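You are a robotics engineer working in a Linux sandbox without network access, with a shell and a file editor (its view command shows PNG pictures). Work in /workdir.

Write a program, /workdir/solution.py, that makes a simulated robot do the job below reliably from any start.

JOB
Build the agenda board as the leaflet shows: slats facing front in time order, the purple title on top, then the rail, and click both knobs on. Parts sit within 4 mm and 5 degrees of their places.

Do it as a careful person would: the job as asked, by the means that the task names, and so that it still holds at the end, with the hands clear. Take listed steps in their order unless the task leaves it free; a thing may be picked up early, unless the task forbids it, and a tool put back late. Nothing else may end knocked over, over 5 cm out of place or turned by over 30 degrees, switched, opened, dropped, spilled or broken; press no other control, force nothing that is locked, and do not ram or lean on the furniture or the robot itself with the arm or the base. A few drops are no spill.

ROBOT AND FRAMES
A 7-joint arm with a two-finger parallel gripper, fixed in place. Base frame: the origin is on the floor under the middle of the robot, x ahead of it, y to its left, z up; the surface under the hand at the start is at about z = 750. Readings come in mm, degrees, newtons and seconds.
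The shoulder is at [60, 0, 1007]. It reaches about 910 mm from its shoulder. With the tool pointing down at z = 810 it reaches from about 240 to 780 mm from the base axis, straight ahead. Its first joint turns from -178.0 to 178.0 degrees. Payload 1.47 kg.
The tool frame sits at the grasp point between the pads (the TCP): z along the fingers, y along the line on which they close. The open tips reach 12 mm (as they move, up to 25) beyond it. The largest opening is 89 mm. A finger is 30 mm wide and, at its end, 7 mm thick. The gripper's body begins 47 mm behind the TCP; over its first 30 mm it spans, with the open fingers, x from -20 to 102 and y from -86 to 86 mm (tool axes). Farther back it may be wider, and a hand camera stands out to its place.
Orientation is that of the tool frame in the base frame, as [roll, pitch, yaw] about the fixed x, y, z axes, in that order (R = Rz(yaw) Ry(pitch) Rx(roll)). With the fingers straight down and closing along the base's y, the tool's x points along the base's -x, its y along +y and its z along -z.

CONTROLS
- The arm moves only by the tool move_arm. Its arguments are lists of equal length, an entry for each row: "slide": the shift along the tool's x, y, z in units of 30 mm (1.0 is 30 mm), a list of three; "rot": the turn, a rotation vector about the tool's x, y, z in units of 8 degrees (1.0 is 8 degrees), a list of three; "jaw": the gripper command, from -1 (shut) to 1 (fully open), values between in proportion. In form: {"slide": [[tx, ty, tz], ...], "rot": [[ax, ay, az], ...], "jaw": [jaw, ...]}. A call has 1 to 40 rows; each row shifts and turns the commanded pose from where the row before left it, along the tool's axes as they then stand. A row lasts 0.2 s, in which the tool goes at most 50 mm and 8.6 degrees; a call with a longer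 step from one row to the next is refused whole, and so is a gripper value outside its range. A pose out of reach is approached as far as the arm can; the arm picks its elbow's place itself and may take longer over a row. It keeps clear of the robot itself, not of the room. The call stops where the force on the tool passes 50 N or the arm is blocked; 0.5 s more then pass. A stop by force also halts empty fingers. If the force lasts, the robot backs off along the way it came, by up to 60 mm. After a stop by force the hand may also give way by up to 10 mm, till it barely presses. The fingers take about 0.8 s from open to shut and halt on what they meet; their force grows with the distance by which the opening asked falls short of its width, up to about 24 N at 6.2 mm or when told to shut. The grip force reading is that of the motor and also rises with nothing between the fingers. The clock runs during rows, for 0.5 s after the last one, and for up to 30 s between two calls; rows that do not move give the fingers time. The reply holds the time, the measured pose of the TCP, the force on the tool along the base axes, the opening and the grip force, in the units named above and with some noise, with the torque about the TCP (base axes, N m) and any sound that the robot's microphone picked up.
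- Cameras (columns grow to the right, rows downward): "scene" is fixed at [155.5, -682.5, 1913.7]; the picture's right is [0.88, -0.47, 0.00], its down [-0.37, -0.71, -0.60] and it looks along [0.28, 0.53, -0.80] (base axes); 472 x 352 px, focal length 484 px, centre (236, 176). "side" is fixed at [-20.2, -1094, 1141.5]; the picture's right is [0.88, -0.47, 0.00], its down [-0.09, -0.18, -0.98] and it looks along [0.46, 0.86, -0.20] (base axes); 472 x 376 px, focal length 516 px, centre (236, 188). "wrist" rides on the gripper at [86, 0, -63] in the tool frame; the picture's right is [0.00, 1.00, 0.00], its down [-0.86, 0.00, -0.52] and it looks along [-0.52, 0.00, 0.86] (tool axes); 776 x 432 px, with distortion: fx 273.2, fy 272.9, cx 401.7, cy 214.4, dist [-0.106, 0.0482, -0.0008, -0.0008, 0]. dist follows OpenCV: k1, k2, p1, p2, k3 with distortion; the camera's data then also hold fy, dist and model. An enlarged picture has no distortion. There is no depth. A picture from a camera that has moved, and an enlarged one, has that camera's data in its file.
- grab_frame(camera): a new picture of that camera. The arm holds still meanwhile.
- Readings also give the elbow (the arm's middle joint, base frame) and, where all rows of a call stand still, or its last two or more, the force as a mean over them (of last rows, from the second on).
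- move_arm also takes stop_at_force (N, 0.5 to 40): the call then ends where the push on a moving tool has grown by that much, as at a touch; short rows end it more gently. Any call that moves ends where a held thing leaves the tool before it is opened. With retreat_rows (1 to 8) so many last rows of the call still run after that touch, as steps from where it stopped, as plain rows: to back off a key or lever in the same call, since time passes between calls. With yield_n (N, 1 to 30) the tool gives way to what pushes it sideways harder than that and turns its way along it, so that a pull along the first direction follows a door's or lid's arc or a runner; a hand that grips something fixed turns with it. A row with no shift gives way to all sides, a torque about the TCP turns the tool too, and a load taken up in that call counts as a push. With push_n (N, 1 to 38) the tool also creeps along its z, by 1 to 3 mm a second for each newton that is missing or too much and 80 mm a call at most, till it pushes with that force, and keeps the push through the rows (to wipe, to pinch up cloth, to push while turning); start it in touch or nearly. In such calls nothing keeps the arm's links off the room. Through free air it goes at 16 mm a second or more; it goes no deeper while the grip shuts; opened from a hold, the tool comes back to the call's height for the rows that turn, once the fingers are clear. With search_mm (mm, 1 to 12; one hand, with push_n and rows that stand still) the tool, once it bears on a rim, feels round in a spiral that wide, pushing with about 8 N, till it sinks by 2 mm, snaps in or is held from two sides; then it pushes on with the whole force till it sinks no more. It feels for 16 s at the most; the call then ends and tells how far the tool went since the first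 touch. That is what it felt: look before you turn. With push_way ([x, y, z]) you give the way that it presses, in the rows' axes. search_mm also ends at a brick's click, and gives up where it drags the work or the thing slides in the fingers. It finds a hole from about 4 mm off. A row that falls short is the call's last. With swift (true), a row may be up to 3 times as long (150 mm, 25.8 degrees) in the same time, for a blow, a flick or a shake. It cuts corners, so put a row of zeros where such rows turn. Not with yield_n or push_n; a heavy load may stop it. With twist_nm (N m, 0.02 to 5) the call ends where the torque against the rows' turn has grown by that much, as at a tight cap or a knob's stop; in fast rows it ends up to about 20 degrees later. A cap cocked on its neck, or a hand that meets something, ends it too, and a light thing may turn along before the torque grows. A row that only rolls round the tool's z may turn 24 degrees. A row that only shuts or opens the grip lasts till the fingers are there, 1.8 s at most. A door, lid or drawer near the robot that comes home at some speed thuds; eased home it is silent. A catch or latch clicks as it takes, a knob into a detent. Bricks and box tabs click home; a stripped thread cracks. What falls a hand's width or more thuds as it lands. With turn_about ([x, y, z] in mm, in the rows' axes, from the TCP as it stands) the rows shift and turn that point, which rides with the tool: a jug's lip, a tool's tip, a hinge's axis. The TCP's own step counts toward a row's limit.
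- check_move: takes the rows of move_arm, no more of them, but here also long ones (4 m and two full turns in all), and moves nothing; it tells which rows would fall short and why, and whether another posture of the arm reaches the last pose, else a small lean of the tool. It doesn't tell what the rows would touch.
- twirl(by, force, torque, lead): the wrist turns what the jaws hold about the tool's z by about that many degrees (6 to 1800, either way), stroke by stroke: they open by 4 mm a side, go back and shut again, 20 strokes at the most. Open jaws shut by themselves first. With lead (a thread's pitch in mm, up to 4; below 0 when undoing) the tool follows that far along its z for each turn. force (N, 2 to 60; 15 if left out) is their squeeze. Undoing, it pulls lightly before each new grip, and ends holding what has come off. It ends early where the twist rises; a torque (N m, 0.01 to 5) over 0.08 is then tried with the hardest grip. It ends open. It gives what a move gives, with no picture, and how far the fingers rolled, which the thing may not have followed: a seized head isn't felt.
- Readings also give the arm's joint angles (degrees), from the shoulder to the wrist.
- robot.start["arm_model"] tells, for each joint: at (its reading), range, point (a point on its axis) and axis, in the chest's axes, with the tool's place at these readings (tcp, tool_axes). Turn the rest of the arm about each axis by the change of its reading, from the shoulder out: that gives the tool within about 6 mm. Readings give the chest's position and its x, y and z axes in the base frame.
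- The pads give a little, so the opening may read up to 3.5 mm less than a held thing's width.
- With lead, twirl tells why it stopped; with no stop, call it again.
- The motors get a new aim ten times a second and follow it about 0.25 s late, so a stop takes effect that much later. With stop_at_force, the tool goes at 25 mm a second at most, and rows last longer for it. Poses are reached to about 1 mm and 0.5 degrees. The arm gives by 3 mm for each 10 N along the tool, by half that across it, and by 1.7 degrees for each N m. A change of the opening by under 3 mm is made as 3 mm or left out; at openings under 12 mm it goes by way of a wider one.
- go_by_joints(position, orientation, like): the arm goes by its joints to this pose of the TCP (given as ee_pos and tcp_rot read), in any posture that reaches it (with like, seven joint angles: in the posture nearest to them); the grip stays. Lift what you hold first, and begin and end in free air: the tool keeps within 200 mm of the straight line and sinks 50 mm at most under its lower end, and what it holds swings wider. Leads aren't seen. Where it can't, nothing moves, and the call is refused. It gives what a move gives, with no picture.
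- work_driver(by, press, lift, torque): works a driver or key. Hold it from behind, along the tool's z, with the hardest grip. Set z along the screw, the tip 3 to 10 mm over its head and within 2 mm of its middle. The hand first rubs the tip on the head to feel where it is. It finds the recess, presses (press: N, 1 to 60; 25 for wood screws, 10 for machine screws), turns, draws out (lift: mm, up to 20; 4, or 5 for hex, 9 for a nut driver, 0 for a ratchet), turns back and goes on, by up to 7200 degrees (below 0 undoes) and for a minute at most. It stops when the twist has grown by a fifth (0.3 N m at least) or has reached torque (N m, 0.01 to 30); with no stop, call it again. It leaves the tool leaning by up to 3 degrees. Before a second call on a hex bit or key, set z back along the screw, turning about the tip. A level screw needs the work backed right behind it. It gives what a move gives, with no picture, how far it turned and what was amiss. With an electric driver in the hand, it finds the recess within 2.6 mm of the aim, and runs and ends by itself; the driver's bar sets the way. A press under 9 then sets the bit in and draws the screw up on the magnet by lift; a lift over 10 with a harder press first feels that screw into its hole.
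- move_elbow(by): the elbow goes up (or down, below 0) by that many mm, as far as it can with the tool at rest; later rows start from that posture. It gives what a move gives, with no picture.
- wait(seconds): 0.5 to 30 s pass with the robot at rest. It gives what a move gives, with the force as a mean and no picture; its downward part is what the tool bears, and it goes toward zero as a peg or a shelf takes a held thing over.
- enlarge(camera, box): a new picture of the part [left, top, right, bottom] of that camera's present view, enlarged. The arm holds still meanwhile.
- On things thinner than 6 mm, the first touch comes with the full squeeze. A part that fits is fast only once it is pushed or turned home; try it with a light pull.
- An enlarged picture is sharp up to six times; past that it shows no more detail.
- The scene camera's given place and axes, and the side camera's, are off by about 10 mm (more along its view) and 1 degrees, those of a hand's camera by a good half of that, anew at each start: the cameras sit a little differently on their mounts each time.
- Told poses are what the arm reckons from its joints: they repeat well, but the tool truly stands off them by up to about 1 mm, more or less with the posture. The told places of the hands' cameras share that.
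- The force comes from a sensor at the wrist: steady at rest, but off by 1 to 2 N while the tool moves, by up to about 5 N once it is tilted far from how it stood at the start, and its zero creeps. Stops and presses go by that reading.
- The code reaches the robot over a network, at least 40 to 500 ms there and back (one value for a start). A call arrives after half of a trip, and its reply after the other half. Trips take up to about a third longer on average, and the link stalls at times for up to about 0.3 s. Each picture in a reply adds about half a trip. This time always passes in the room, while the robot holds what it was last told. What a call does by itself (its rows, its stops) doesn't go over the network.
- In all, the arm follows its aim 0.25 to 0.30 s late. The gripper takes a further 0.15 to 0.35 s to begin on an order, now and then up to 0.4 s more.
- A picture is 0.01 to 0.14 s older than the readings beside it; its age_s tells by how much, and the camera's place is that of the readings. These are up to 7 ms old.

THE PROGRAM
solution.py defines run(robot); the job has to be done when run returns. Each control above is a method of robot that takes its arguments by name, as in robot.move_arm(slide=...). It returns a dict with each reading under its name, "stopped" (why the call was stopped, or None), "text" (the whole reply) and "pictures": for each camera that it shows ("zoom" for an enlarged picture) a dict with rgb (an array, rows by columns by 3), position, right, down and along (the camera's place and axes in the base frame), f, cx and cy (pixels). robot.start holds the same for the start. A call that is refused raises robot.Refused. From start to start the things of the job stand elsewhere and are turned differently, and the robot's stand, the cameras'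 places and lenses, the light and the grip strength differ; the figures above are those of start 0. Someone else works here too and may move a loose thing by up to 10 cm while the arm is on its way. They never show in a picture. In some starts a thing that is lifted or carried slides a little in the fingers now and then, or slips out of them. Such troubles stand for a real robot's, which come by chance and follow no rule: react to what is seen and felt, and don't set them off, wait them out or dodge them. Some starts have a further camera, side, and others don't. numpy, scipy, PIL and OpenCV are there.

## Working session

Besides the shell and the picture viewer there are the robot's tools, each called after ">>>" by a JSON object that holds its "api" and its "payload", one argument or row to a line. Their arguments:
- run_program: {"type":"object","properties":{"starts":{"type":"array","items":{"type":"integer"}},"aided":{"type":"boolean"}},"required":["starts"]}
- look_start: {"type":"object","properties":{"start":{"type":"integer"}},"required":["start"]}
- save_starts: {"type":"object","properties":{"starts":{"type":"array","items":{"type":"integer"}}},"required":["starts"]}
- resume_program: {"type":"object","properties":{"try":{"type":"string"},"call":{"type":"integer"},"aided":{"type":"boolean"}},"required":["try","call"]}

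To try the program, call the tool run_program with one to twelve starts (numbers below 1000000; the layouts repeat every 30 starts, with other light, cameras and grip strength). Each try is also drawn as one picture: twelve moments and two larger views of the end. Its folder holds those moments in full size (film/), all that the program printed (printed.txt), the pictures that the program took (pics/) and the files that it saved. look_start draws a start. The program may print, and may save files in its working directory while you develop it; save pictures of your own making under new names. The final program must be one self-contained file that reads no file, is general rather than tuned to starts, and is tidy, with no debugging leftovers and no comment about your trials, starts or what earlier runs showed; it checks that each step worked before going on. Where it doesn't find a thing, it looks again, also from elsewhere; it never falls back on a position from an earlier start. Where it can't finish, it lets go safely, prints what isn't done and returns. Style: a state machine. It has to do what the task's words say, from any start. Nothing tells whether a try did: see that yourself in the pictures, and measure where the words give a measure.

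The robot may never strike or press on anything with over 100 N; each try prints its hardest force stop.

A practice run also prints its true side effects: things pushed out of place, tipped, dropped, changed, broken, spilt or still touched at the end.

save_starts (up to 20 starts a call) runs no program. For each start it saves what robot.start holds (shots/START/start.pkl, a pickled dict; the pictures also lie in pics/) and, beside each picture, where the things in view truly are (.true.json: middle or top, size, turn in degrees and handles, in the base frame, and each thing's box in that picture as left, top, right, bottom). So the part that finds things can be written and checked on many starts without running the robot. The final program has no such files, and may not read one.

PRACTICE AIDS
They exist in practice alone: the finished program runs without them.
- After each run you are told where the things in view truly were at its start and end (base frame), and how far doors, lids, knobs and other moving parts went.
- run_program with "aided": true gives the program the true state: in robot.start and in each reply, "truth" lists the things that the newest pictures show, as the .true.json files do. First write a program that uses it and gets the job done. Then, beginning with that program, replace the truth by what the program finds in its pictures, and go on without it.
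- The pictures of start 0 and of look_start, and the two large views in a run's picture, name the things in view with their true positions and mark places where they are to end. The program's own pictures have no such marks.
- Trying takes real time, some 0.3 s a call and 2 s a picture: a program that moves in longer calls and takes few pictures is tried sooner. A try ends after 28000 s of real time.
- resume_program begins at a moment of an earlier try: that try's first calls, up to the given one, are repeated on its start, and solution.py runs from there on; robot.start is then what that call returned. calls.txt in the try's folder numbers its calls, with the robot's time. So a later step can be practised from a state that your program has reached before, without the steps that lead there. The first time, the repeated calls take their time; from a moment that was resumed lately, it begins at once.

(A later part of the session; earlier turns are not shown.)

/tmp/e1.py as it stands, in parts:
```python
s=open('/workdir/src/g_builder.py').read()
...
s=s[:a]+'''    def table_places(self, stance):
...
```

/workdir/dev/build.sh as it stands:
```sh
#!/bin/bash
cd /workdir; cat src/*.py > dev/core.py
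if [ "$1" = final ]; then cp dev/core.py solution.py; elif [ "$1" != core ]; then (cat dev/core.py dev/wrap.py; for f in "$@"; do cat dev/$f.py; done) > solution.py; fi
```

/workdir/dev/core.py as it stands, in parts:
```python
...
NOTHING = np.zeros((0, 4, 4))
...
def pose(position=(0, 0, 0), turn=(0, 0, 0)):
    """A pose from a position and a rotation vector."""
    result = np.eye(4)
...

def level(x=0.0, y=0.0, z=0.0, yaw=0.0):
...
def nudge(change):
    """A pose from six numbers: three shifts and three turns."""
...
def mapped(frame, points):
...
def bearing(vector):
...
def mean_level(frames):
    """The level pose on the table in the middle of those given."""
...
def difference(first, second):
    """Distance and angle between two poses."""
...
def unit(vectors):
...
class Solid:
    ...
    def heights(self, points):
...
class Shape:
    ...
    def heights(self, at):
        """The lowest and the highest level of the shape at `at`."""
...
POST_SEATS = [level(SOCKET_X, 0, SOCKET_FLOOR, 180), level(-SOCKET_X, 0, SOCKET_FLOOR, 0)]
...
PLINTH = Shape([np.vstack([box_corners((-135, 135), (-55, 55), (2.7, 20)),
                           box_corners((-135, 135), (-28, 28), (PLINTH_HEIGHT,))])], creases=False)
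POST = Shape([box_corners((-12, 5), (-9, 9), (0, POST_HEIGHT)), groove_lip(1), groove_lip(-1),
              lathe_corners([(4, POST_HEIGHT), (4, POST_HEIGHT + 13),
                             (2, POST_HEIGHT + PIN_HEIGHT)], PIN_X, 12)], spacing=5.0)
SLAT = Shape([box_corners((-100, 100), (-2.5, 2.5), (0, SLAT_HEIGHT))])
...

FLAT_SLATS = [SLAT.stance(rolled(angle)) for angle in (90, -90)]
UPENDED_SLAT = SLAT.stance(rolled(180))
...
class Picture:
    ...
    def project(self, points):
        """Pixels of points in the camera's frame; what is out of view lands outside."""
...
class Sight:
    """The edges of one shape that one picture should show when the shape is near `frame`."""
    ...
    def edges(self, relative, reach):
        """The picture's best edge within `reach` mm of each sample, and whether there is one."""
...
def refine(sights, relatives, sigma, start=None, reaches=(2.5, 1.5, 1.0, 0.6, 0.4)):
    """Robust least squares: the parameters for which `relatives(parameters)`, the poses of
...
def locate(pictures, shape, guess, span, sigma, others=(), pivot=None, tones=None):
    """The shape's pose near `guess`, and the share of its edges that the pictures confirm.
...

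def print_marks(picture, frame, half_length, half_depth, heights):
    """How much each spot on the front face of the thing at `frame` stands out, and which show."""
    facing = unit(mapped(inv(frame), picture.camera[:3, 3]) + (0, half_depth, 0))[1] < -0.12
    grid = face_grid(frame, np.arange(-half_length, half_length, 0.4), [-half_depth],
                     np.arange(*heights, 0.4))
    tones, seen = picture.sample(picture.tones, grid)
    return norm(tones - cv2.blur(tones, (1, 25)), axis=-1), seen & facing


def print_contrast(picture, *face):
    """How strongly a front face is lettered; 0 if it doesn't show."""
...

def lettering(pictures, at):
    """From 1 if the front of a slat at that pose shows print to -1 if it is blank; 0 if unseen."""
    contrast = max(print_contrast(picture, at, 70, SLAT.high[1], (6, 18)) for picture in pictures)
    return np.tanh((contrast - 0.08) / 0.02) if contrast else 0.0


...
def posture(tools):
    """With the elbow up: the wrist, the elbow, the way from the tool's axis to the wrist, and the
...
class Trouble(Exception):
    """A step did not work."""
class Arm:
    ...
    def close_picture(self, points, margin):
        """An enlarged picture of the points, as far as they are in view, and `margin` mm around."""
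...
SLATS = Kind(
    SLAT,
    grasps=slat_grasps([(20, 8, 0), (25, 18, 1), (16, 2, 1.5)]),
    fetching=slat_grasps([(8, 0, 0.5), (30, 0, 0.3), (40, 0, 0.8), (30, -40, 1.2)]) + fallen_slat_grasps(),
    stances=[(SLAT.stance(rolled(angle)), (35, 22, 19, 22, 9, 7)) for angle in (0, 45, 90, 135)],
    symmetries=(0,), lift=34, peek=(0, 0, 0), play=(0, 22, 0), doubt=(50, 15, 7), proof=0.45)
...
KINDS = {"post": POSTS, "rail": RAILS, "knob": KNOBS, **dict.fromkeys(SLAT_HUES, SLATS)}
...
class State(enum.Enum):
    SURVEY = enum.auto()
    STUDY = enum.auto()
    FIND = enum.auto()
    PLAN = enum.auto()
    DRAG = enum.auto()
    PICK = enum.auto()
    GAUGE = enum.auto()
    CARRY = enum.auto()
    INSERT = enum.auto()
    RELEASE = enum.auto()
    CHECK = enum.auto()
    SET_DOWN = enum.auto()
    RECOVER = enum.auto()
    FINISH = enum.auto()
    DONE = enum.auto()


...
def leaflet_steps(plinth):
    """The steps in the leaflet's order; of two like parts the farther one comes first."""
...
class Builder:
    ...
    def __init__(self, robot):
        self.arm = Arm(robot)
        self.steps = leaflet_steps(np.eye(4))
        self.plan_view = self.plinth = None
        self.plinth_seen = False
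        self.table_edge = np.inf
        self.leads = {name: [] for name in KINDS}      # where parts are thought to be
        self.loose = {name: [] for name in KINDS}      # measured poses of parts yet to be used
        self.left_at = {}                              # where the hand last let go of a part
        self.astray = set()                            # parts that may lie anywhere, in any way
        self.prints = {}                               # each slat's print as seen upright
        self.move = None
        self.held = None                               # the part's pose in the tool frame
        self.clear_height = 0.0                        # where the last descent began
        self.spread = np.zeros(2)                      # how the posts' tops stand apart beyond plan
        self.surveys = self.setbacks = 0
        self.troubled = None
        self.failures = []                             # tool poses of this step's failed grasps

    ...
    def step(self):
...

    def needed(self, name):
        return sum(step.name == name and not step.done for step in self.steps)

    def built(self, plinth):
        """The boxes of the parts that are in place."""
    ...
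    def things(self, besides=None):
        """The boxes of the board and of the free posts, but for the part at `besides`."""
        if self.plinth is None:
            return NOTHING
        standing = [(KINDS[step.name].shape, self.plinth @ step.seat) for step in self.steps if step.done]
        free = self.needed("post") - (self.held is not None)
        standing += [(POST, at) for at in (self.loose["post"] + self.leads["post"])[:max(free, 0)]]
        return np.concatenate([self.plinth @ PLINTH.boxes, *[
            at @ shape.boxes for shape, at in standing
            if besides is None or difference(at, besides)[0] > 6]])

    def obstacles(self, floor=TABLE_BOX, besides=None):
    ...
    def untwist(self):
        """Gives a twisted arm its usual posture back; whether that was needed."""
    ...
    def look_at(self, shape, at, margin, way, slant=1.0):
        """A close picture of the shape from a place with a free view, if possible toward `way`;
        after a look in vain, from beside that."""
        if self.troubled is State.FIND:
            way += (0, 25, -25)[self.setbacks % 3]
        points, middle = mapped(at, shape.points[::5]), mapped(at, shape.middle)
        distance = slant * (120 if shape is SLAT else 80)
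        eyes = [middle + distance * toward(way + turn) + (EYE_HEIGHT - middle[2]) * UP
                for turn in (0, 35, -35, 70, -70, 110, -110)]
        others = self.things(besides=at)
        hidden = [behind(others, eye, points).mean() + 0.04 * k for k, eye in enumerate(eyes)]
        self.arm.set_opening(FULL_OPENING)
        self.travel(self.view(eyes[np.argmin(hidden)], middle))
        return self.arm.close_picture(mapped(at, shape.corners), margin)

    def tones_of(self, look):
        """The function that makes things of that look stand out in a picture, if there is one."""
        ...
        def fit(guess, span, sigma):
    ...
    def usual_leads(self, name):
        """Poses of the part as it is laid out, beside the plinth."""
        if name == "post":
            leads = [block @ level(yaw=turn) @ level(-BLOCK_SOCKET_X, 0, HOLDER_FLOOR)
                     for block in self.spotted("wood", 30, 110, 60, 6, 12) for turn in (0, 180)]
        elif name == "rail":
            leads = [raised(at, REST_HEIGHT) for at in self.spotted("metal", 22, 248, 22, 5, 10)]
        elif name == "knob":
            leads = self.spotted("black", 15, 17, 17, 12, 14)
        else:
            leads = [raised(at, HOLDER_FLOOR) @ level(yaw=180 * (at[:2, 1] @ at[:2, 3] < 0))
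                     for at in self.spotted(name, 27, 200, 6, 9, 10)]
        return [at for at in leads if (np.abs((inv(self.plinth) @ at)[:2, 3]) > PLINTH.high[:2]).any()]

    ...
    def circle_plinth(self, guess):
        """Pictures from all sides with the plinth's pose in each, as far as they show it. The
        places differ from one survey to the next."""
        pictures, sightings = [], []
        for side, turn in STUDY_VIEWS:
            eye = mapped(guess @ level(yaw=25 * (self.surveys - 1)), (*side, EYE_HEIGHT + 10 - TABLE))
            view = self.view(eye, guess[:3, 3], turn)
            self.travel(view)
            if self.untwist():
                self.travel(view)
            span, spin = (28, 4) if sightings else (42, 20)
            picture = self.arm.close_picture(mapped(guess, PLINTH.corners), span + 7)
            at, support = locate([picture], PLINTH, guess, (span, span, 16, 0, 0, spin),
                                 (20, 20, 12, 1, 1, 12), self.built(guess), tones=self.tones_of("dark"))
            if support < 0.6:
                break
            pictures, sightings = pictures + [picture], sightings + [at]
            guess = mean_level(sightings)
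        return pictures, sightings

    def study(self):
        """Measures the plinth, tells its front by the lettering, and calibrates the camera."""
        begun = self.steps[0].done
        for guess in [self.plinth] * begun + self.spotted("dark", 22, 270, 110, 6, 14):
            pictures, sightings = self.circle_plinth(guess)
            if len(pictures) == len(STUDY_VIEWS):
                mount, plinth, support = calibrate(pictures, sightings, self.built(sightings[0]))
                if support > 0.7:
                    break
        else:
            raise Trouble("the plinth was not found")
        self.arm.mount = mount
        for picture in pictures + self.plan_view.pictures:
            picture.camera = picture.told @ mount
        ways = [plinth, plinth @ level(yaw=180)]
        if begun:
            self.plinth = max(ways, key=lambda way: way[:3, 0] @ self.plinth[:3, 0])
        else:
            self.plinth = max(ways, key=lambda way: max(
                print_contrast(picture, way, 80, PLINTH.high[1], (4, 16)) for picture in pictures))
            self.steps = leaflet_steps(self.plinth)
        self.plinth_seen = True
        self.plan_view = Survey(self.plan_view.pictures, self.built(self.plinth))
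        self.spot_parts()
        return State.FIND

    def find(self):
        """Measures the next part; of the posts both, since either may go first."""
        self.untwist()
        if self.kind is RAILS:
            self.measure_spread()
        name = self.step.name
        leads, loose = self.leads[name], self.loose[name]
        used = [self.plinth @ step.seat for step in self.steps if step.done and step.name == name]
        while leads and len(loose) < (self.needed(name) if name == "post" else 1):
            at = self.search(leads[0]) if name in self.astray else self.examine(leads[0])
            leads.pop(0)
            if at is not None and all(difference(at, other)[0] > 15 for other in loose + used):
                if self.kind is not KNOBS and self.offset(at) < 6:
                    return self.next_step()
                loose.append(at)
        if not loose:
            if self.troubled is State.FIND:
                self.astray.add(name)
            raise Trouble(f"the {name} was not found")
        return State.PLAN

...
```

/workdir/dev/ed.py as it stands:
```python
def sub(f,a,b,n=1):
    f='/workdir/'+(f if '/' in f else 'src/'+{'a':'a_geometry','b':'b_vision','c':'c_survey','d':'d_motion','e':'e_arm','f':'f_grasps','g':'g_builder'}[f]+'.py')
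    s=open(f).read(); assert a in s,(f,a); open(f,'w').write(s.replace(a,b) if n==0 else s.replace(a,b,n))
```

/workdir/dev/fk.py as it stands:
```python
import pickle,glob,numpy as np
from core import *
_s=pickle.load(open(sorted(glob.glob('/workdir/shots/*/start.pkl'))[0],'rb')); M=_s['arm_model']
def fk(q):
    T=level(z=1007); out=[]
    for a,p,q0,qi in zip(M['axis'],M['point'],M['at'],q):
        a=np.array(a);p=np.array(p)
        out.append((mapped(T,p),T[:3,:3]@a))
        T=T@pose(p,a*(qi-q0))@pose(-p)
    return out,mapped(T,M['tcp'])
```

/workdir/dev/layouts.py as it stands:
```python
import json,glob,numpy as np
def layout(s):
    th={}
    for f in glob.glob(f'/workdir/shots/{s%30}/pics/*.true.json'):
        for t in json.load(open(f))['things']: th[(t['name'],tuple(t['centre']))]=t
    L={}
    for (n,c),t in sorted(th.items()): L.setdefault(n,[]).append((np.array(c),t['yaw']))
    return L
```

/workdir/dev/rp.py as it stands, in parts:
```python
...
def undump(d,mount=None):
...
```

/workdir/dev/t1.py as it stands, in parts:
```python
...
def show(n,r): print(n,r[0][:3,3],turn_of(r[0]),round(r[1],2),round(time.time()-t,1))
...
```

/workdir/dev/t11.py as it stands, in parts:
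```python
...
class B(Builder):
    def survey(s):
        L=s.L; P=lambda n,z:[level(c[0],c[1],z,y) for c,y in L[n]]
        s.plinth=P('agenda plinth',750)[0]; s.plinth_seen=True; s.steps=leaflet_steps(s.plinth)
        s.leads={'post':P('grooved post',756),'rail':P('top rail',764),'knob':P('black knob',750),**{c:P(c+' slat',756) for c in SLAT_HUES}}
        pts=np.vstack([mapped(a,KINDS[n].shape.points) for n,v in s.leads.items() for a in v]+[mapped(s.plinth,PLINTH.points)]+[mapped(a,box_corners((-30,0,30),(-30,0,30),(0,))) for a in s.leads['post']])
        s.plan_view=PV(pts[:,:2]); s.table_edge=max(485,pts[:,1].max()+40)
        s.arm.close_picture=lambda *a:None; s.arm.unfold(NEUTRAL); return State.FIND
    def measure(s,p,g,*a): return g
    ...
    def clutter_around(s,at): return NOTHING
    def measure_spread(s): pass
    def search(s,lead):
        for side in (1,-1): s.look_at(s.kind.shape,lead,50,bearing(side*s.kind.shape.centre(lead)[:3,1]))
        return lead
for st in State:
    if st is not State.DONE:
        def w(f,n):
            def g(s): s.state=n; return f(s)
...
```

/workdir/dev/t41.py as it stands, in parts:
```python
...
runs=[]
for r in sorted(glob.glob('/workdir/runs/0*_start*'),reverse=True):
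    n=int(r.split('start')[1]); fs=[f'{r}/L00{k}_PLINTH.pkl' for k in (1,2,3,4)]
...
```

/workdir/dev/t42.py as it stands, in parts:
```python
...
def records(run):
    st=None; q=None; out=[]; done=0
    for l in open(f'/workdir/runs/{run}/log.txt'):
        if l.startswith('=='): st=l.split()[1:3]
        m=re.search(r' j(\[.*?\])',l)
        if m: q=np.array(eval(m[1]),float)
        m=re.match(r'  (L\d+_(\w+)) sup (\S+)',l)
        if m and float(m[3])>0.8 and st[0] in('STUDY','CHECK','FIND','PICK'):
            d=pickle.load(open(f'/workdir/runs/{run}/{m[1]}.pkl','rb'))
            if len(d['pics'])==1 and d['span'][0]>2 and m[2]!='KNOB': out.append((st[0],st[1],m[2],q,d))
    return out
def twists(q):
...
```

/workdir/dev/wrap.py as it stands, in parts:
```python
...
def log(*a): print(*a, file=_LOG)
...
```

```bash
cd /workdir/dev; cat > t43.py <<'E'
from t42 import *
import os
def Cq(js,dq):
    T=np.eye(4)
    for (p,a),d in zip(js,dq): T=T@pose(p,a*d)@pose(-p)
    return T
def cal(pictures, jss, sightings, sj, ss, sr):
    plinth = mean_level(sightings)
    sigma = np.array([6, 6, 8, 0.5, 0.5, 0.5, 8, 8, 0.4, 0.01, 0.01, 3] + [1e-6]+[sj]*5+[1e-6] + ([ss]*3+[sr]*3) * len(pictures))
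    def relatives(values):
        return [inv(Cq(js,values[12:19]) @ picture.told @ nudge(stray) @ nudge(values[:6])) @ plinth @ nudge(values[6:12])
                for picture, js, stray in zip(pictures, jss, values[19:].reshape(-1, 6))]
    def corners(poses):
        return np.ravel([picture.project(mapped(relative, PLINTH.corners)) for picture, relative in zip(pictures, poses)])
    seen = corners([inv(picture.camera) @ at for picture, at in zip(pictures, sightings)])
    values = least_squares(lambda trial: np.r_[corners(relatives(trial)) - seen, trial / sigma], np.zeros(len(sigma)), loss="soft_l1", x_scale=sigma).x
    for reaches in ((1.5, 1.0, 0.6, 0.6),):
        sights = [Sight(picture, PLINTH, picture.camera @ relative, NOTHING) for picture, relative in zip(pictures, relatives(values))]
        values = refine(sights, relatives, sigma, values, reaches)
    return values[:6], values[12:19], plinth @ nudge(values[6:12])
VAR=[(1e-6,0.45,0.15),(0.1,0.15,0.03),(0.1,0.3,0.06)]
seen=set(); runs=[]
for r in sorted(glob.glob('/workdir/runs/0*_start*'),reverse=True):
    n=int(r.split('start')[1]); b=os.path.basename(r)
    if n in seen or not os.path.exists(r+'/L040_SLAT.pkl') and not os.path.exists(r+'/L041_SLAT.pkl') and not os.path.exists(r+'/L042_SLAT.pkl') or int(b[:3])<17 or ' j[' not in open(r+'/log.txt').read(): continue
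    seen.add(n); runs.append(b)
tot=[]
for run in runs[int(sys.argv[1])::2]:
    R=records(run); S=[r for r in R if r[0]=='STUDY'][-4:]
    if len(S)<4: continue
    pics=[undump(r[4]['pics'][0]) for r in S]; jss=[twists(r[3]) for r in S]; sg=[r[4]['at'] for r in S]
    obs=[]
    for st,name,shape,q,d in R:
        if st=='STUDY' or shape!='SLAT' or abs(d['at'][2,2])<.99: continue
        p=undump(d['pics'][0]); s=Sight(p,SLAT,d['at'],d['others']); px,nrm,clear,scale=s.edges(inv(p.camera)@d['at'],0.6)
        obs.append((st,name,p,s.points[clear],px[clear],nrm[clear],twists(q),level(*d['at'][:2,3],d['guess'][2,3],bearing(d['at'][:3,0]))))
    out=[]
    for var in VAR:
        m,dq,pl=cal(pics,jss,sg,*var); last={}; fp=[]; ck=[]
        for st,name,p,pts,px,nrm,js,at in obs:
            cam=Cq(js,dq)@p.told@nudge(m)
            u=least_squares(lambda u:np.r_[((p.project(mapped(inv(cam)@at@level(u[0],u[1],0,u[2]),pts))-px)*nrm).sum(1),u*.1],np.zeros(3),loss='soft_l1').x
            at=at@level(u[0],u[1],0,u[2])
            if st=='FIND': last[name]=at
            if st=='PICK' and name in last: fp.append(norm((at-last[name])[:2,3]))
            if st=='CHECK': ck.append(norm((at-pl)[:2,3]))
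        out.append([np.median(fp),np.median(ck)])
    tot.append(out); print(run,np.array(out).T.ravel(),flush=True)
tot=np.array(tot); print('RMS',np.sqrt(np.nanmean(tot**2,axis=0)).T.ravel())
E
(timeout 570 python3 t43.py 0 > ../tmp/c0.txt 2>&1 & timeout 570 python3 t43.py 1 > ../tmp/c1.txt 2>&1; wait); cat ../tmp/c0.txt ../tmp/c1.txt | grep -v Warn
```

```text
029_start17 [1.25 0.84 0.46 0.91 1.04 1.01]
029_start128 [0.69 0.23 0.35 0.27 0.3  0.27]
029_start126 [1.24 1.08 1.08 0.12 0.49 0.47]
029_start124 [0.89 1.01 0.97 0.45 0.78 0.6 ]
029_start122 [0.48 0.41 0.35 0.47 0.38 0.37]
029_start120 [0.9  0.7  0.76 0.58 0.51 0.65]
027_start68 [1.17 1.11 1.09 0.64 0.62 0.6 ]
027_start117 [0.63 0.51 0.42 0.31 0.48 0.5 ]
027_start115 [1.37 1.43 1.34 0.67 0.59 0.58]
027_start110 [0.68 0.23 0.29 0.27 0.35 0.34]
027_start104 [0.76 0.47 0.45 0.22 0.31 0.29]
025_start9 [0.36 0.23 0.2  0.35 0.3  0.29]
025_start4 [0.77 0.43 0.55 0.34 0.34 0.32]
025_start11 [0.45 0.46 0.49 0.23 0.51 0.41]
021_start113 [1.28 1.03 1.01 0.46 0.53 0.5 ]
021_start111 [1.05 0.96 1.01 1.07 0.82 0.8 ]
021_start105 [0.35 0.44 0.44 0.44 0.61 0.67]
021_start101 [0.7  0.81 0.82 0.16 0.35 0.32]
019_start64 [0.69 0.63 0.67 0.86 0.66 0.65]
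019_start103 [1.17 0.72 0.88 0.26 0.64 0.54]
017_start80 [1.28 1.15 1.06 0.44 0.57 0.57]
017_start77 [0.41 0.44 0.34 0.56 0.68 0.64]
  return _methods._mean(a, axis=axis, dtype=dtype,
  ret = ret.dtype.type(ret / rcount)
017_start63 [ nan  nan  nan 1.36 0.96 0.95]
017_start60 [0.69 0.56 0.68 1.29 0.75 0.89]
RMS [0.9  0.76 0.75 0.63 0.6  0.59]
029_start129 [0.71 0.88 0.77 0.99 1.07 1.  ]
029_start127 [1.51 2.56 1.42 0.79 0.78 0.77]
029_start125 [1.47 1.01 1.34 1.21 1.1  1.19]
029_start123 [1.82 1.23 1.3  0.39 0.19 0.22]
029_start121 [0.62 0.83 0.75 0.44 0.6  0.58]
029_start119 [4.08 1.44 1.44 3.86 4.04 3.97]
027_start118 [0.52 0.35 0.38 0.45 0.48 0.43]
027_start116 [0.93 1.03 0.88 0.5  0.85 0.77]
027_start114 [1.44 1.15 1.26 0.38 0.68 0.6 ]
027_start108 [0.5  0.48 0.5  0.64 0.53 0.45]
027_start100 [0.6  0.69 0.7  0.29 0.36 0.29]
025_start7 [0.68 0.31 0.58 0.31 0.42 0.43]
025_start13 [1.7  1.04 0.95 0.67 1.26 1.19]
025_start1 [0.97 0.95 0.94 0.55 1.07 0.98]
021_start112 [0.83 1.34 1.11 0.46 0.25 0.31]
021_start109 [0.67 1.1  0.92 0.6  1.14 1.16]
021_start106 [0.62 0.42 0.47 0.45 0.54 0.57]
021_start102 [0.27 0.69 0.59 0.52 0.93 0.91]
019_start65 [0.77 0.64 0.64 0.69 0.13 0.33]
019_start62 [0.46 0.49 0.53 0.48 0.87 0.88]
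017_start78 [0.79 0.48 0.61 0.33 0.38 0.35]
017_start66 [1.02 0.55 0.68 0.33 0.34 0.32]
017_start61 [0.59 0.83 0.74 0.41 0.94 0.82]
RMS [1.28 1.01 0.9  0.99 1.12 1.09]
```

```bash
cd /workdir; sed -n 1,24p src/a_geometry.py; sed -n 96,238p src/a_geometry.py
```

```text
"""Builds the agenda board: two posts, seven slats, the top rail and two knobs.

Everything is found with the wrist camera: roughly by colour and outline in a plan view of
the table, then exactly by fitting the part's edges in an enlarged picture. A state machine
takes each part through FIND, PICK, CARRY, INSERT and CHECK, and goes back to FIND when a
step did not work. Lengths are mm, angles degrees, poses 4x4 matrices in the base frame.
"""
import contextlib
import enum
import functools
import itertools
from dataclasses import dataclass, replace

import cv2
import numpy as np
from numpy.linalg import inv, norm
from scipy.ndimage import gaussian_filter1d, map_coordinates
from scipy.optimize import least_squares
from scipy.spatial import ConvexHull
from scipy.spatial.transform import Rotation

TABLE = 750.0
UP = np.array([0.0, 0.0, 1.0])
UPRIGHT = np.eye(4)
    """Unit vectors along the part of `vectors` that is square to the unit vectors `axes`."""
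    return unit(vectors - (vectors * axes).sum(axis=-1, keepdims=True) * axes)


def box(x, y, z):
    """A box, as the matrix that maps the cube from -1 to 1 onto these three ranges."""
    ranges = np.array([x, y, z], float)
    result = np.diag([*np.ptp(ranges, axis=1) / 2, 1.0])
    result[:3, 3] = ranges.mean(axis=1)
    return result


def grown(boxes, margin):
    boxes = np.array(boxes)
    boxes[:, :3, :3] *= 1 + margin / norm(boxes[:, :3, :3], axis=1, keepdims=True)
    return boxes


def gaps(moving, fixed, ample=25.0):
    """For each row of moving boxes, its least gap to the fixed ones; `ample` at the most."""
    extents = (np.abs(moving[..., None, :3, :3]).sum(axis=-1) + np.abs(fixed[:, :3, :3]).sum(axis=-1))
    near = (np.abs(moving[..., None, :3, 3] - fixed[:, :3, 3]) < extents + ample).all(axis=-1)
    rows, columns, partners = np.nonzero(near)
    first, second = moving[rows, columns, :3], fixed[partners, :3]
    edges = np.concatenate([first[..., :3], second[..., :3]], axis=-1)
    sides = unit(edges.transpose(0, 2, 1))
    crossed = np.cross(sides[:, :3, None], sides[:, None, 3:]).reshape(-1, 9, 3)
    axes = unit(np.concatenate([sides, crossed + 1e-6 * sides[:, :1]], axis=1))
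    apart = np.abs(axes @ (first - second)[..., 3:])[..., 0] - np.abs(axes @ edges).sum(axis=-1)
    least = np.full(len(moving), ample)
    np.minimum.at(least, rows, apart.max(axis=1, initial=-np.inf))
    return least


def headroom(boxes, fixed, least):
    """The smallest rise, from `least` on, that takes the boxes clear of the fixed ones."""
    rises = least + np.arange(0.0, 200.0, 10.0)
    return rises[(gaps(np.array([raised(boxes, rise) for rise in rises]), fixed) > 5).argmax()]


def behind(boxes, eye, points):
    """Which points are in or behind one of the boxes, as seen from the eye."""
    hidden = np.zeros(len(points), bool)
    for back in map(inv, boxes):
        start, rays = mapped(back, eye)[:, None], back[:3, :3] @ (points - eye).T + 1e-12
        low, high = (-1 - start) / rays, (1 - start) / rays
        enters = np.maximum(np.minimum(low, high).max(axis=0), 0)
        hidden |= enters < np.minimum(np.maximum(low, high).min(axis=0), 1)
    return hidden


def box_corners(x, y, z):
    return np.array(list(itertools.product(x, y, z)), float)


def lathe_corners(profile, x=0.0, facets=24):
    return np.array([radius * toward(angle) + (x, 0, z) for radius, z in profile
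                     for angle in np.arange(facets) * 360.0 / facets])


class Solid:
    """A convex body: its face planes and its edges, each with the normals on both sides."""

    def __init__(self, corners):
        hull = ConvexHull(corners)
        self.corners = corners
        self.planes = np.unique(hull.equations.round(6), axis=0)
        normals = hull.equations[:, :3]
        self.edges = [(*corners[np.delete(hull.simplices[face], k)], normals[face], normals[other])
                      for face, others in enumerate(hull.neighbors)
                      for k, other in enumerate(others)
                      if other > face and normals[face] @ normals[other] < 0.9999]

    def heights(self, points):
        return points @ self.planes[:, :3].T + self.planes[:, 3]

    def hides(self, eye, points):
        """Which points lie behind the body, as seen from the eye."""
        near, far = self.heights(eye) + 0.1, self.heights(points) + 0.1
        crossing = near / np.where(near == far, 1e-9, near - far)
        enters = np.where((near > 0) & (far <= 0), crossing, 0.0).max(axis=1)
        leaves = np.where((near <= 0) & (far > 0), crossing, 1.0).min(axis=1)
        return (enters < leaves) & ~((near > 0) & (far > 0)).any(axis=1)


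class Shape:
    """Convex bodies joined to one part, with sample points along the edges that may show."""

    def __init__(self, bodies, lines=(), spacing=4.0, creases=True):
        self.solids = [Solid(corners) for corners in bodies]
        self.corners = np.vstack(bodies)
        self.low, self.high = self.corners.min(axis=0), self.corners.max(axis=0)
        self.middle = (self.low + self.high) / 2
        self.boxes = np.array([box(*zip(body.min(axis=0), body.max(axis=0))) for body in bodies])
        self.creases = creases
        groups = [self._sample(lines, spacing)] if lines else []
        for solid in self.solids:
            samples = self._sample(solid.edges, spacing)
            for other in self.solids:
                if other is not solid:
                    samples = samples[other.heights(samples[:, 0]).max(axis=1) > 0.05]
            groups.append(samples)
        self.points, self.tangents, self.left, self.right = np.vstack(groups).transpose(1, 0, 2)

    @staticmethod
    def _sample(edges, spacing):
        samples = []
        for start, end, left, right in edges:
            length = norm(end - start)
            count = max(1, int(length / spacing), min(8, int(length / 0.8)) if length > 4 else 0)
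            for share in (np.arange(count) + 1) / (count + 1):
                samples.append([start + share * (end - start), (end - start) / length, left, right])
        return np.array(samples)

    def showing(self, eye):
        """Which samples lie on the outline or on a clearly seen crease."""
        rays = eye - self.points
        rays /= norm(rays, axis=1, keepdims=True)
        left, right = (rays * self.left).sum(axis=1), (rays * self.right).sum(axis=1)
        shown = (left > 0) != (right > 0)
        if self.creases:
            sharp = (self.left * self.right).sum(axis=1) < 0.5
            shown |= sharp & (np.minimum(left, right) > 0.15)
        for solid in self.solids:
            shown[shown] &= ~solid.hides(eye, self.points[shown])
        return shown

    def stance(self, attitude):
        """The pose in which the shape lies on the ground in that attitude, over the origin."""
        x, y, _ = mapped(attitude, self.middle)
        return level(-x, -y, -mapped(attitude, self.corners)[:, 2].min()) @ attitude

    def centre(self, at):
        """The level pose in the middle of the shape at `at`, x along its longest level extent."""
        extents = at[:2, :3] * (self.high - self.low)
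        return level(*mapped(at, self.middle), bearing(extents[:, norm(extents, axis=0).argmax()]))

    def heights(self, at):
        """The lowest and the highest level of the shape at `at`."""
        levels = mapped(at, self.corners)[:, 2]
        return levels.min(), levels.max()
```

```bash
cd /workdir/dev; python3 - <<'E'
import glob,re,numpy as np
low=[];pr=[]
for f in sorted(glob.glob('/workdir/runs/0[12]*/log.txt')):
    st=None;P=[]
    for l in open(f):
        if l.startswith('=='): st=l.split()[1]
        m=re.match(r'  (L\d+)_PLINTH sup (\S+)',l)
        if m and st=='STUDY' and float(m[2])<0.9: low.append((f.split('/')[3],m[1],m[2]))
        if st=='STUDY' and l.startswith('  print'): P.append(float(l.split()[1]))
    if len(P)>=8: pr.append(sorted([max(P[-8:-4]),max(P[-4:])]))
print(low); pr=np.array(pr); print(len(pr)); print(np.sort(pr[:,0])[[0,len(pr)//2,-8,-7,-6,-5,-4,-3,-2,-1]]); print(np.sort(pr[:,1])[[0,1,2,3,4,5,len(pr)//2,-1]])
E
```

```text
[('011_start0', 'L004', '0.74'), ('012_start3', 'L001', '0.36'), ('012_start4', 'L001', '0.55'), ('012_start6', 'L004', '0.81'), ('012_start9', 'L001', '0.65'), ('012_start9', 'L002', '0.82'), ('012_start9', 'L003', '0.71'), ('012_start9', 'L004', '0.73'), ('012_start9', 'L005', '0.46'), ('012_start9', 'L006', '0.34'), ('012_start9', 'L007', '0.30'), ('012_start9', 'L008', '0.27'), ('013_start12', 'L002', '0.84'), ('013_start13', 'L001', '0.58'), ('013_start13', 'L002', '0.83'), ('013_start14', 'L001', '0.31'), ('013_start14', 'L002', '0.51'), ('013_start15', 'L003', '0.84'), ('013_start15', 'L004', '0.83'), ('013_start19', 'L002', '0.84'), ('013_start3', 'L001', '0.26'), ('013_start3', 'L003', '0.89'), ('013_start6', 'L004', '0.86'), ('013_start9', 'L001', '0.59'), ('013_start9', 'L002', '0.87'), ('013_start9',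 'L004', '0.76'), ('013_start9', 'L005', '0.38'), ('013_start9', 'L006', '0.26'), ('013_start9', 'L007', '0.16'), ('013_start9', 'L008', '0.08'), ('013_start9', 'L009', '0.14'), ('013_start9', 'L010', '0.24'), ('013_start9', 'L011', '0.12'), ('014_start15', 'L001', '0.35'), ('014_start15', 'L002', '0.23'), ('014_start15', 'L003', '0.21'), ('014_start17', 'L004', '0.88'), ('014_start18', 'L002', '0.88'), ('014_start8', 'L002', '0.53'), ('014_start8', 'L003', '0.74'), ('014_start8', 'L004', '0.49'), ('014_start8', 'L005', '0.32'), ('014_start8', 'L006', '0.31'), ('014_start8', 'L008', '0.54'), ('014_start8', 'L009', '0.77'), ('014_start8', 'L010', '0.53'), ('014_start9', 'L002', '0.85'), ('014_start9', 'L003', '0.84'), ('015_start46', 'L002', '0.89'), ('017_start84', 'L002', '0.78'), ('017_start84', 'L003', '0.72'), ('021_start107', 'L002', '0.79'), ('024_start6', 'L004', '0.88'), ('025_start13', 'L001', '0.86'), ('027_start115', 'L002', '0.89'), ('029_start122', 'L002', '0.50'), ('029_start122', 'L003', '0.15'), ('029_start122', 'L004', '0.25'), ('029_start127', 'L001', '0.89'), ('029_start129', 'L002', '0.83'), ('029_start17', 'L004', '0.88')]
92
[0.018 0.03  0.047 0.048 0.054 0.054 0.172 0.202 0.208 0.276]
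[0.195 0.196 0.197 0.202 0.208 0.209 0.302 0.553]
```

```bash
cd /workdir/dev; python3 - <<'E'
from ed import sub
sub('g','    STUDY = enum.auto()\n','    STUDY = enum.auto()\n    ORIENT = enum.auto()\n')
sub('g','''        standing = [(KINDS[step.name].shape, self.plinth @ step.seat) for step in self.steps if step.done]
        free = self.needed("post") - (self.held is not None)
        standing += [(POST, at) for at in (self.loose["post"] + self.leads["post"])[:max(free, 0)]]
        return np.concatenate([self.plinth @ PLINTH.boxes, *[
            at @ shape.boxes for shape, at in standing
            if besides is None or difference(at, besides)[0] > 6]])
''','''        free = max(0, self.needed("post") - (self.held is not None))
        standing = [(PLINTH, self.plinth),
                    *[(KINDS[step.name].shape, self.plinth @ step.seat) for step in self.steps if step.done],
                    *[(POST, at) for at in (self.loose["post"] + self.leads["post"])[:free]]]
        return np.concatenate([NOTHING, *[at @ shape.boxes for shape, at in standing
                                          if besides is None or difference(at, besides)[0] > 6]])
''')
sub('g','''        if self.troubled is State.FIND:
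            way += (0, 25, -25)[self.setbacks % 3]
''','''        if self.troubled in (State.FIND, State.ORIENT):
            way += (0, 25, -25)[self.setbacks % 3]
''')
sub('g','''        return self.arm.close_picture(mapped(at, shape.corners), margin)

''','''        picture = self.arm.close_picture(mapped(at, shape.corners), margin)
        if self.over_plinth(at):
            picture.camera = self.plinth @ inv(self.plinth_in_view()) @ picture.camera
        return picture

    def plinth_in_view(self):
        """The plinth's pose as it seems from where the arm stands, since the camera's told place
        errs with the arm's posture."""
        picture = self.arm.close_picture(mapped(self.plinth, PLINTH.corners), 12)
        at, support = locate([picture], PLINTH, self.plinth, (7, 7, 0, 0, 0, 0), (5, 5, 0, 0, 0, 0.3),
                             self.things(besides=self.plinth), tones=self.tones_of("dark"))
        return at if support > 0.6 else self.plinth

''')
sub('g','''    def needed(self, name):''','''    def over_plinth(self, at):
        return (np.abs((inv(self.plinth) @ at)[:2, 3]) < PLINTH.high[:2]).all()

    def needed(self, name):''')
sub('g','''        return [at for at in leads if (np.abs((inv(self.plinth) @ at)[:2, 3]) > PLINTH.high[:2]).any()]''','''        return [at for at in leads if not self.over_plinth(at)]''')
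sub('g','''            at, support = locate([picture], PLINTH, guess, (span, span, 16, 0, 0, spin),
                                 (20, 20, 12, 1, 1, 12), self.built(guess), tones=self.tones_of("dark"))
            if support < 0.6:
''','''            fits = [(guess, 0.0)]
            for spans in ((span, span, 16, 0, 0, spin), (10, 10, 24, 0, 0, 2)):
                fits.append(locate([picture], PLINTH, fits[-1][0], spans, (20, 20, 12, 1, 1, 12),
                                   self.built(guess), tones=self.tones_of("dark")))
            at, support = max(fits, key=lambda fit: fit[1])
            if support < 0.6:
''')
sub('g','''        """Measures the plinth, tells its front by the lettering, and calibrates the camera."""''','''        """Measures the plinth and calibrates the camera."""''')
sub('g','''        ways = [plinth, plinth @ level(yaw=180)]
        if begun:
            self.plinth = max(ways, key=lambda way: way[:3, 0] @ self.plinth[:3, 0])
        else:
            self.plinth = max(ways, key=lambda way: max(
                print_contrast(picture, way, 80, PLINTH.high[1], (4, 16)) for picture in pictures))
            self.steps = leaflet_steps(self.plinth)
        self.plinth_seen = True
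''','''        if not begun:
            self.steps = leaflet_steps(plinth)
        elif plinth[:3, 0] @ self.plinth[:3, 0] < 0:
            plinth = plinth @ level(yaw=180)
        self.plinth, self.plinth_seen = plinth, True
''')
sub('g','''    def find(self):
        """Measures the next part; of the posts both, since either may go first."""
        self.untwist()
''','''    def orient(self):
        """Tells the board's front by the lettering on the plinth, now that no post can hide it."""
        ways = [self.plinth, self.plinth @ level(yaw=180)]
        pictures = [self.look_at(PLINTH, way, 12, bearing(-way[:3, 1]), 2.6) for way in ways]
        scores = [lettering(pictures, way, PLINTH_FACE) for way in ways]
        if np.ptp(scores) < 0.8:
            raise Trouble("the plinth's front doesn't show")
        self.plinth, self.front_known = ways[np.argmax(scores)], True
        self.steps[len(POST_SEATS):] = leaflet_steps(self.plinth)[len(POST_SEATS):]
        return State.FIND

    def find(self):
        """Measures the next part; of the posts both, since either may go first."""
        self.untwist()
        if self.kind is SLATS and not self.front_known:
            return State.ORIENT
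''')
sub('g','        self.plinth_seen = False\n','        self.plinth_seen = self.front_known = False\n')
sub('b','''def print_marks(picture, frame, half_length, half_depth, heights):
    """How much each spot on the front face of the thing at `frame` stands out, and which show."""
''','''def print_marks(picture, frame, half_length, half_depth, heights):
    """How much each spot on the front face of the thing at `frame` stands out, and which show."""
''')
sub('b','''def lettering(pictures, at):
    """From 1 if the front of a slat at that pose shows print to -1 if it is blank; 0 if unseen."""
    contrast = max(print_contrast(picture, at, 70, SLAT.high[1], (6, 18)) for picture in pictures)
''','''def lettering(pictures, at, face=SLAT_FACE):
    """From 1 if the front of a part at that pose shows print to -1 if it is blank; 0 if unseen."""
    contrast = max(print_contrast(picture, at, *face) for picture in pictures)
''')
sub('a','''FLAT_SLATS = ''','''# Where the print is on a front face: its half length, the face's depth, and its range of heights.
PLINTH_FACE, SLAT_FACE = (80, PLINTH.high[1], (4, 16)), (70, SLAT.high[1], (6, 18))

FLAT_SLATS = ''')
sub('/workdir/dev/t11.py'.replace('/workdir/',''),"    def measure_spread(s): pass\n","    def measure_spread(s): pass\n    def plinth_in_view(s): return s.plinth\n    def orient(s):\n        for w in (s.plinth,s.plinth@level(yaw=180)):\n            s.look_at(PLINTH,w,12,bearing(-w[:3,1]),2.6); e=mapped(inv(w)@s.arm.tool,s.arm.lens[:3,3]); s.notes.append(f'eye{e} f{unit(e+(0,55,0))[1]:.2f}')\n        s.front_known=True; return State.FIND\n")
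sub('dev/t11.py',"s.arm.close_picture=lambda *a:None","s.arm.close_picture=lambda *a:type('P',(),dict(camera=np.eye(4)))()")
E
./build.sh core; (timeout 570 python3 t11.py $(seq 0 14) > ../tmp/dry_a.txt &  timeout 570 python3 t11.py $(seq 15 29) > ../tmp/dry_b.txt; wait); cat ../tmp/dry_a.txt ../tmp/dry_b.txt | cut -c1-150
```

```text
0 4s eye[ 119. -170.  385.] f-0.28 green(t20 o8 l-8 sp72) orange(t25 o18 l8 sp46) 
1 4s eye[ 119. -170.  385.] f-0.28 orange(t20 o8 l-8 sp61) 
2 6s eye[ 119. -170.  385.] f-0.28 teal*(t8 o0 l0 sp54) @[ 420. -320.  750.]z1 0.9s 
3 7s eye[ 119. -170.  385.] f-0.28 blue*(t8 o0 l0 sp74) @[380.  40. 750.]z1 1.2s 
4 4s eye[ 119. -170.  385.] f-0.28 red(t16 o2 l-8 sp93) 
5 5s eye[ 119. -170.  385.] f-0.28 teal(t20 o8 l8 sp16) 
6 4s eye[ 112. -163.  385.] f-0.26 eye[  85. -147.  385.] f-0.23 
7 4s eye[ 119. -170.  385.] f-0.28 
8 12s eye[ 119. -170.  385.] f-0.28 teal*(t30 o0 l0 sp51) @[ 540. -360.  750.]z1 0.7s yellow*(t20 o8 l0 sp80) @[ 540. -360.  750.]z1 0.8s red*(t20 o8 
9 3s eye[  91. -181.  385.] f-0.30 eye[ 119. -170.  385.] f-0.28 
10 5s eye[ 119. -170.  385.] f-0.28 teal*(t20 o8 l4 sp59) @[ 380. -120.  750.]z1 0.9s 
11 4s eye[ 119. -170.  385.] f-0.28 
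12 4s eye[ 119. -170.  385.] f-0.28 
13 4s eye[ 119. -170.  385.] f-0.28 red(t16 o2 l-8 sp21) 
14 6s eye[ 119. -170.  385.] f-0.28 eye[  84. -158.  385.] f-0.25 teal*(t8 o0 l8 sp11) @[ 380. -120.  750.]z1 0.7s 
15 3s eye[ 119. -170.  385.] f-0.28 
16 4s eye[ 119. -170.  385.] f-0.28 teal(t20 o8 l8 sp16) 
17 4s eye[ 119. -170.  385.] f-0.28 teal(t20 o8 l16 sp1) red(t20 o8 l8 sp0) 
18 8s eye[ 119. -170.  385.] f-0.28 teal*(t8 o0 l4 sp17) @[ 620. -360.  750.]z1 1.0s yellow(t20 o8 l8 sp7) red*(t8 o0 l0 sp29) @[ 620. -360.  750.]z1 
19 4s eye[ 119. -170.  385.] f-0.28 
20 8s eye[ 119. -170.  385.] f-0.28 teal*(t20 o8 l0 sp40) @[380.  40. 750.]z1 1.3s yellow(t20 o8 l8 sp15) red*(t20 o8 l0 sp68) 
21 3s eye[ 119. -170.  385.] f-0.28 teal(t20 o8 l8 sp63) 
22 4s eye[ 119. -170.  385.] f-0.28 teal(t20 o8 l-4 sp3) 
23 4s eye[ 119. -170.  385.] f-0.28 
24 5s eye[102. -78. 385.] f-0.06 eye[ 119. -170.  385.] f-0.28 
25 4s eye[ 119. -170.  385.] f-0.28 teal(t20 o8 l8 sp20) 
26 5s eye[ 119. -170.  385.] f-0.28 
27 4s eye[ 119. -170.  385.] f-0.28 
28 3s eye[ 119. -170.  385.] f-0.28 
29 5s eye[ 126. -147.  385.] f-0.22 eye[ 119. -170.  385.] f-0.28 
```

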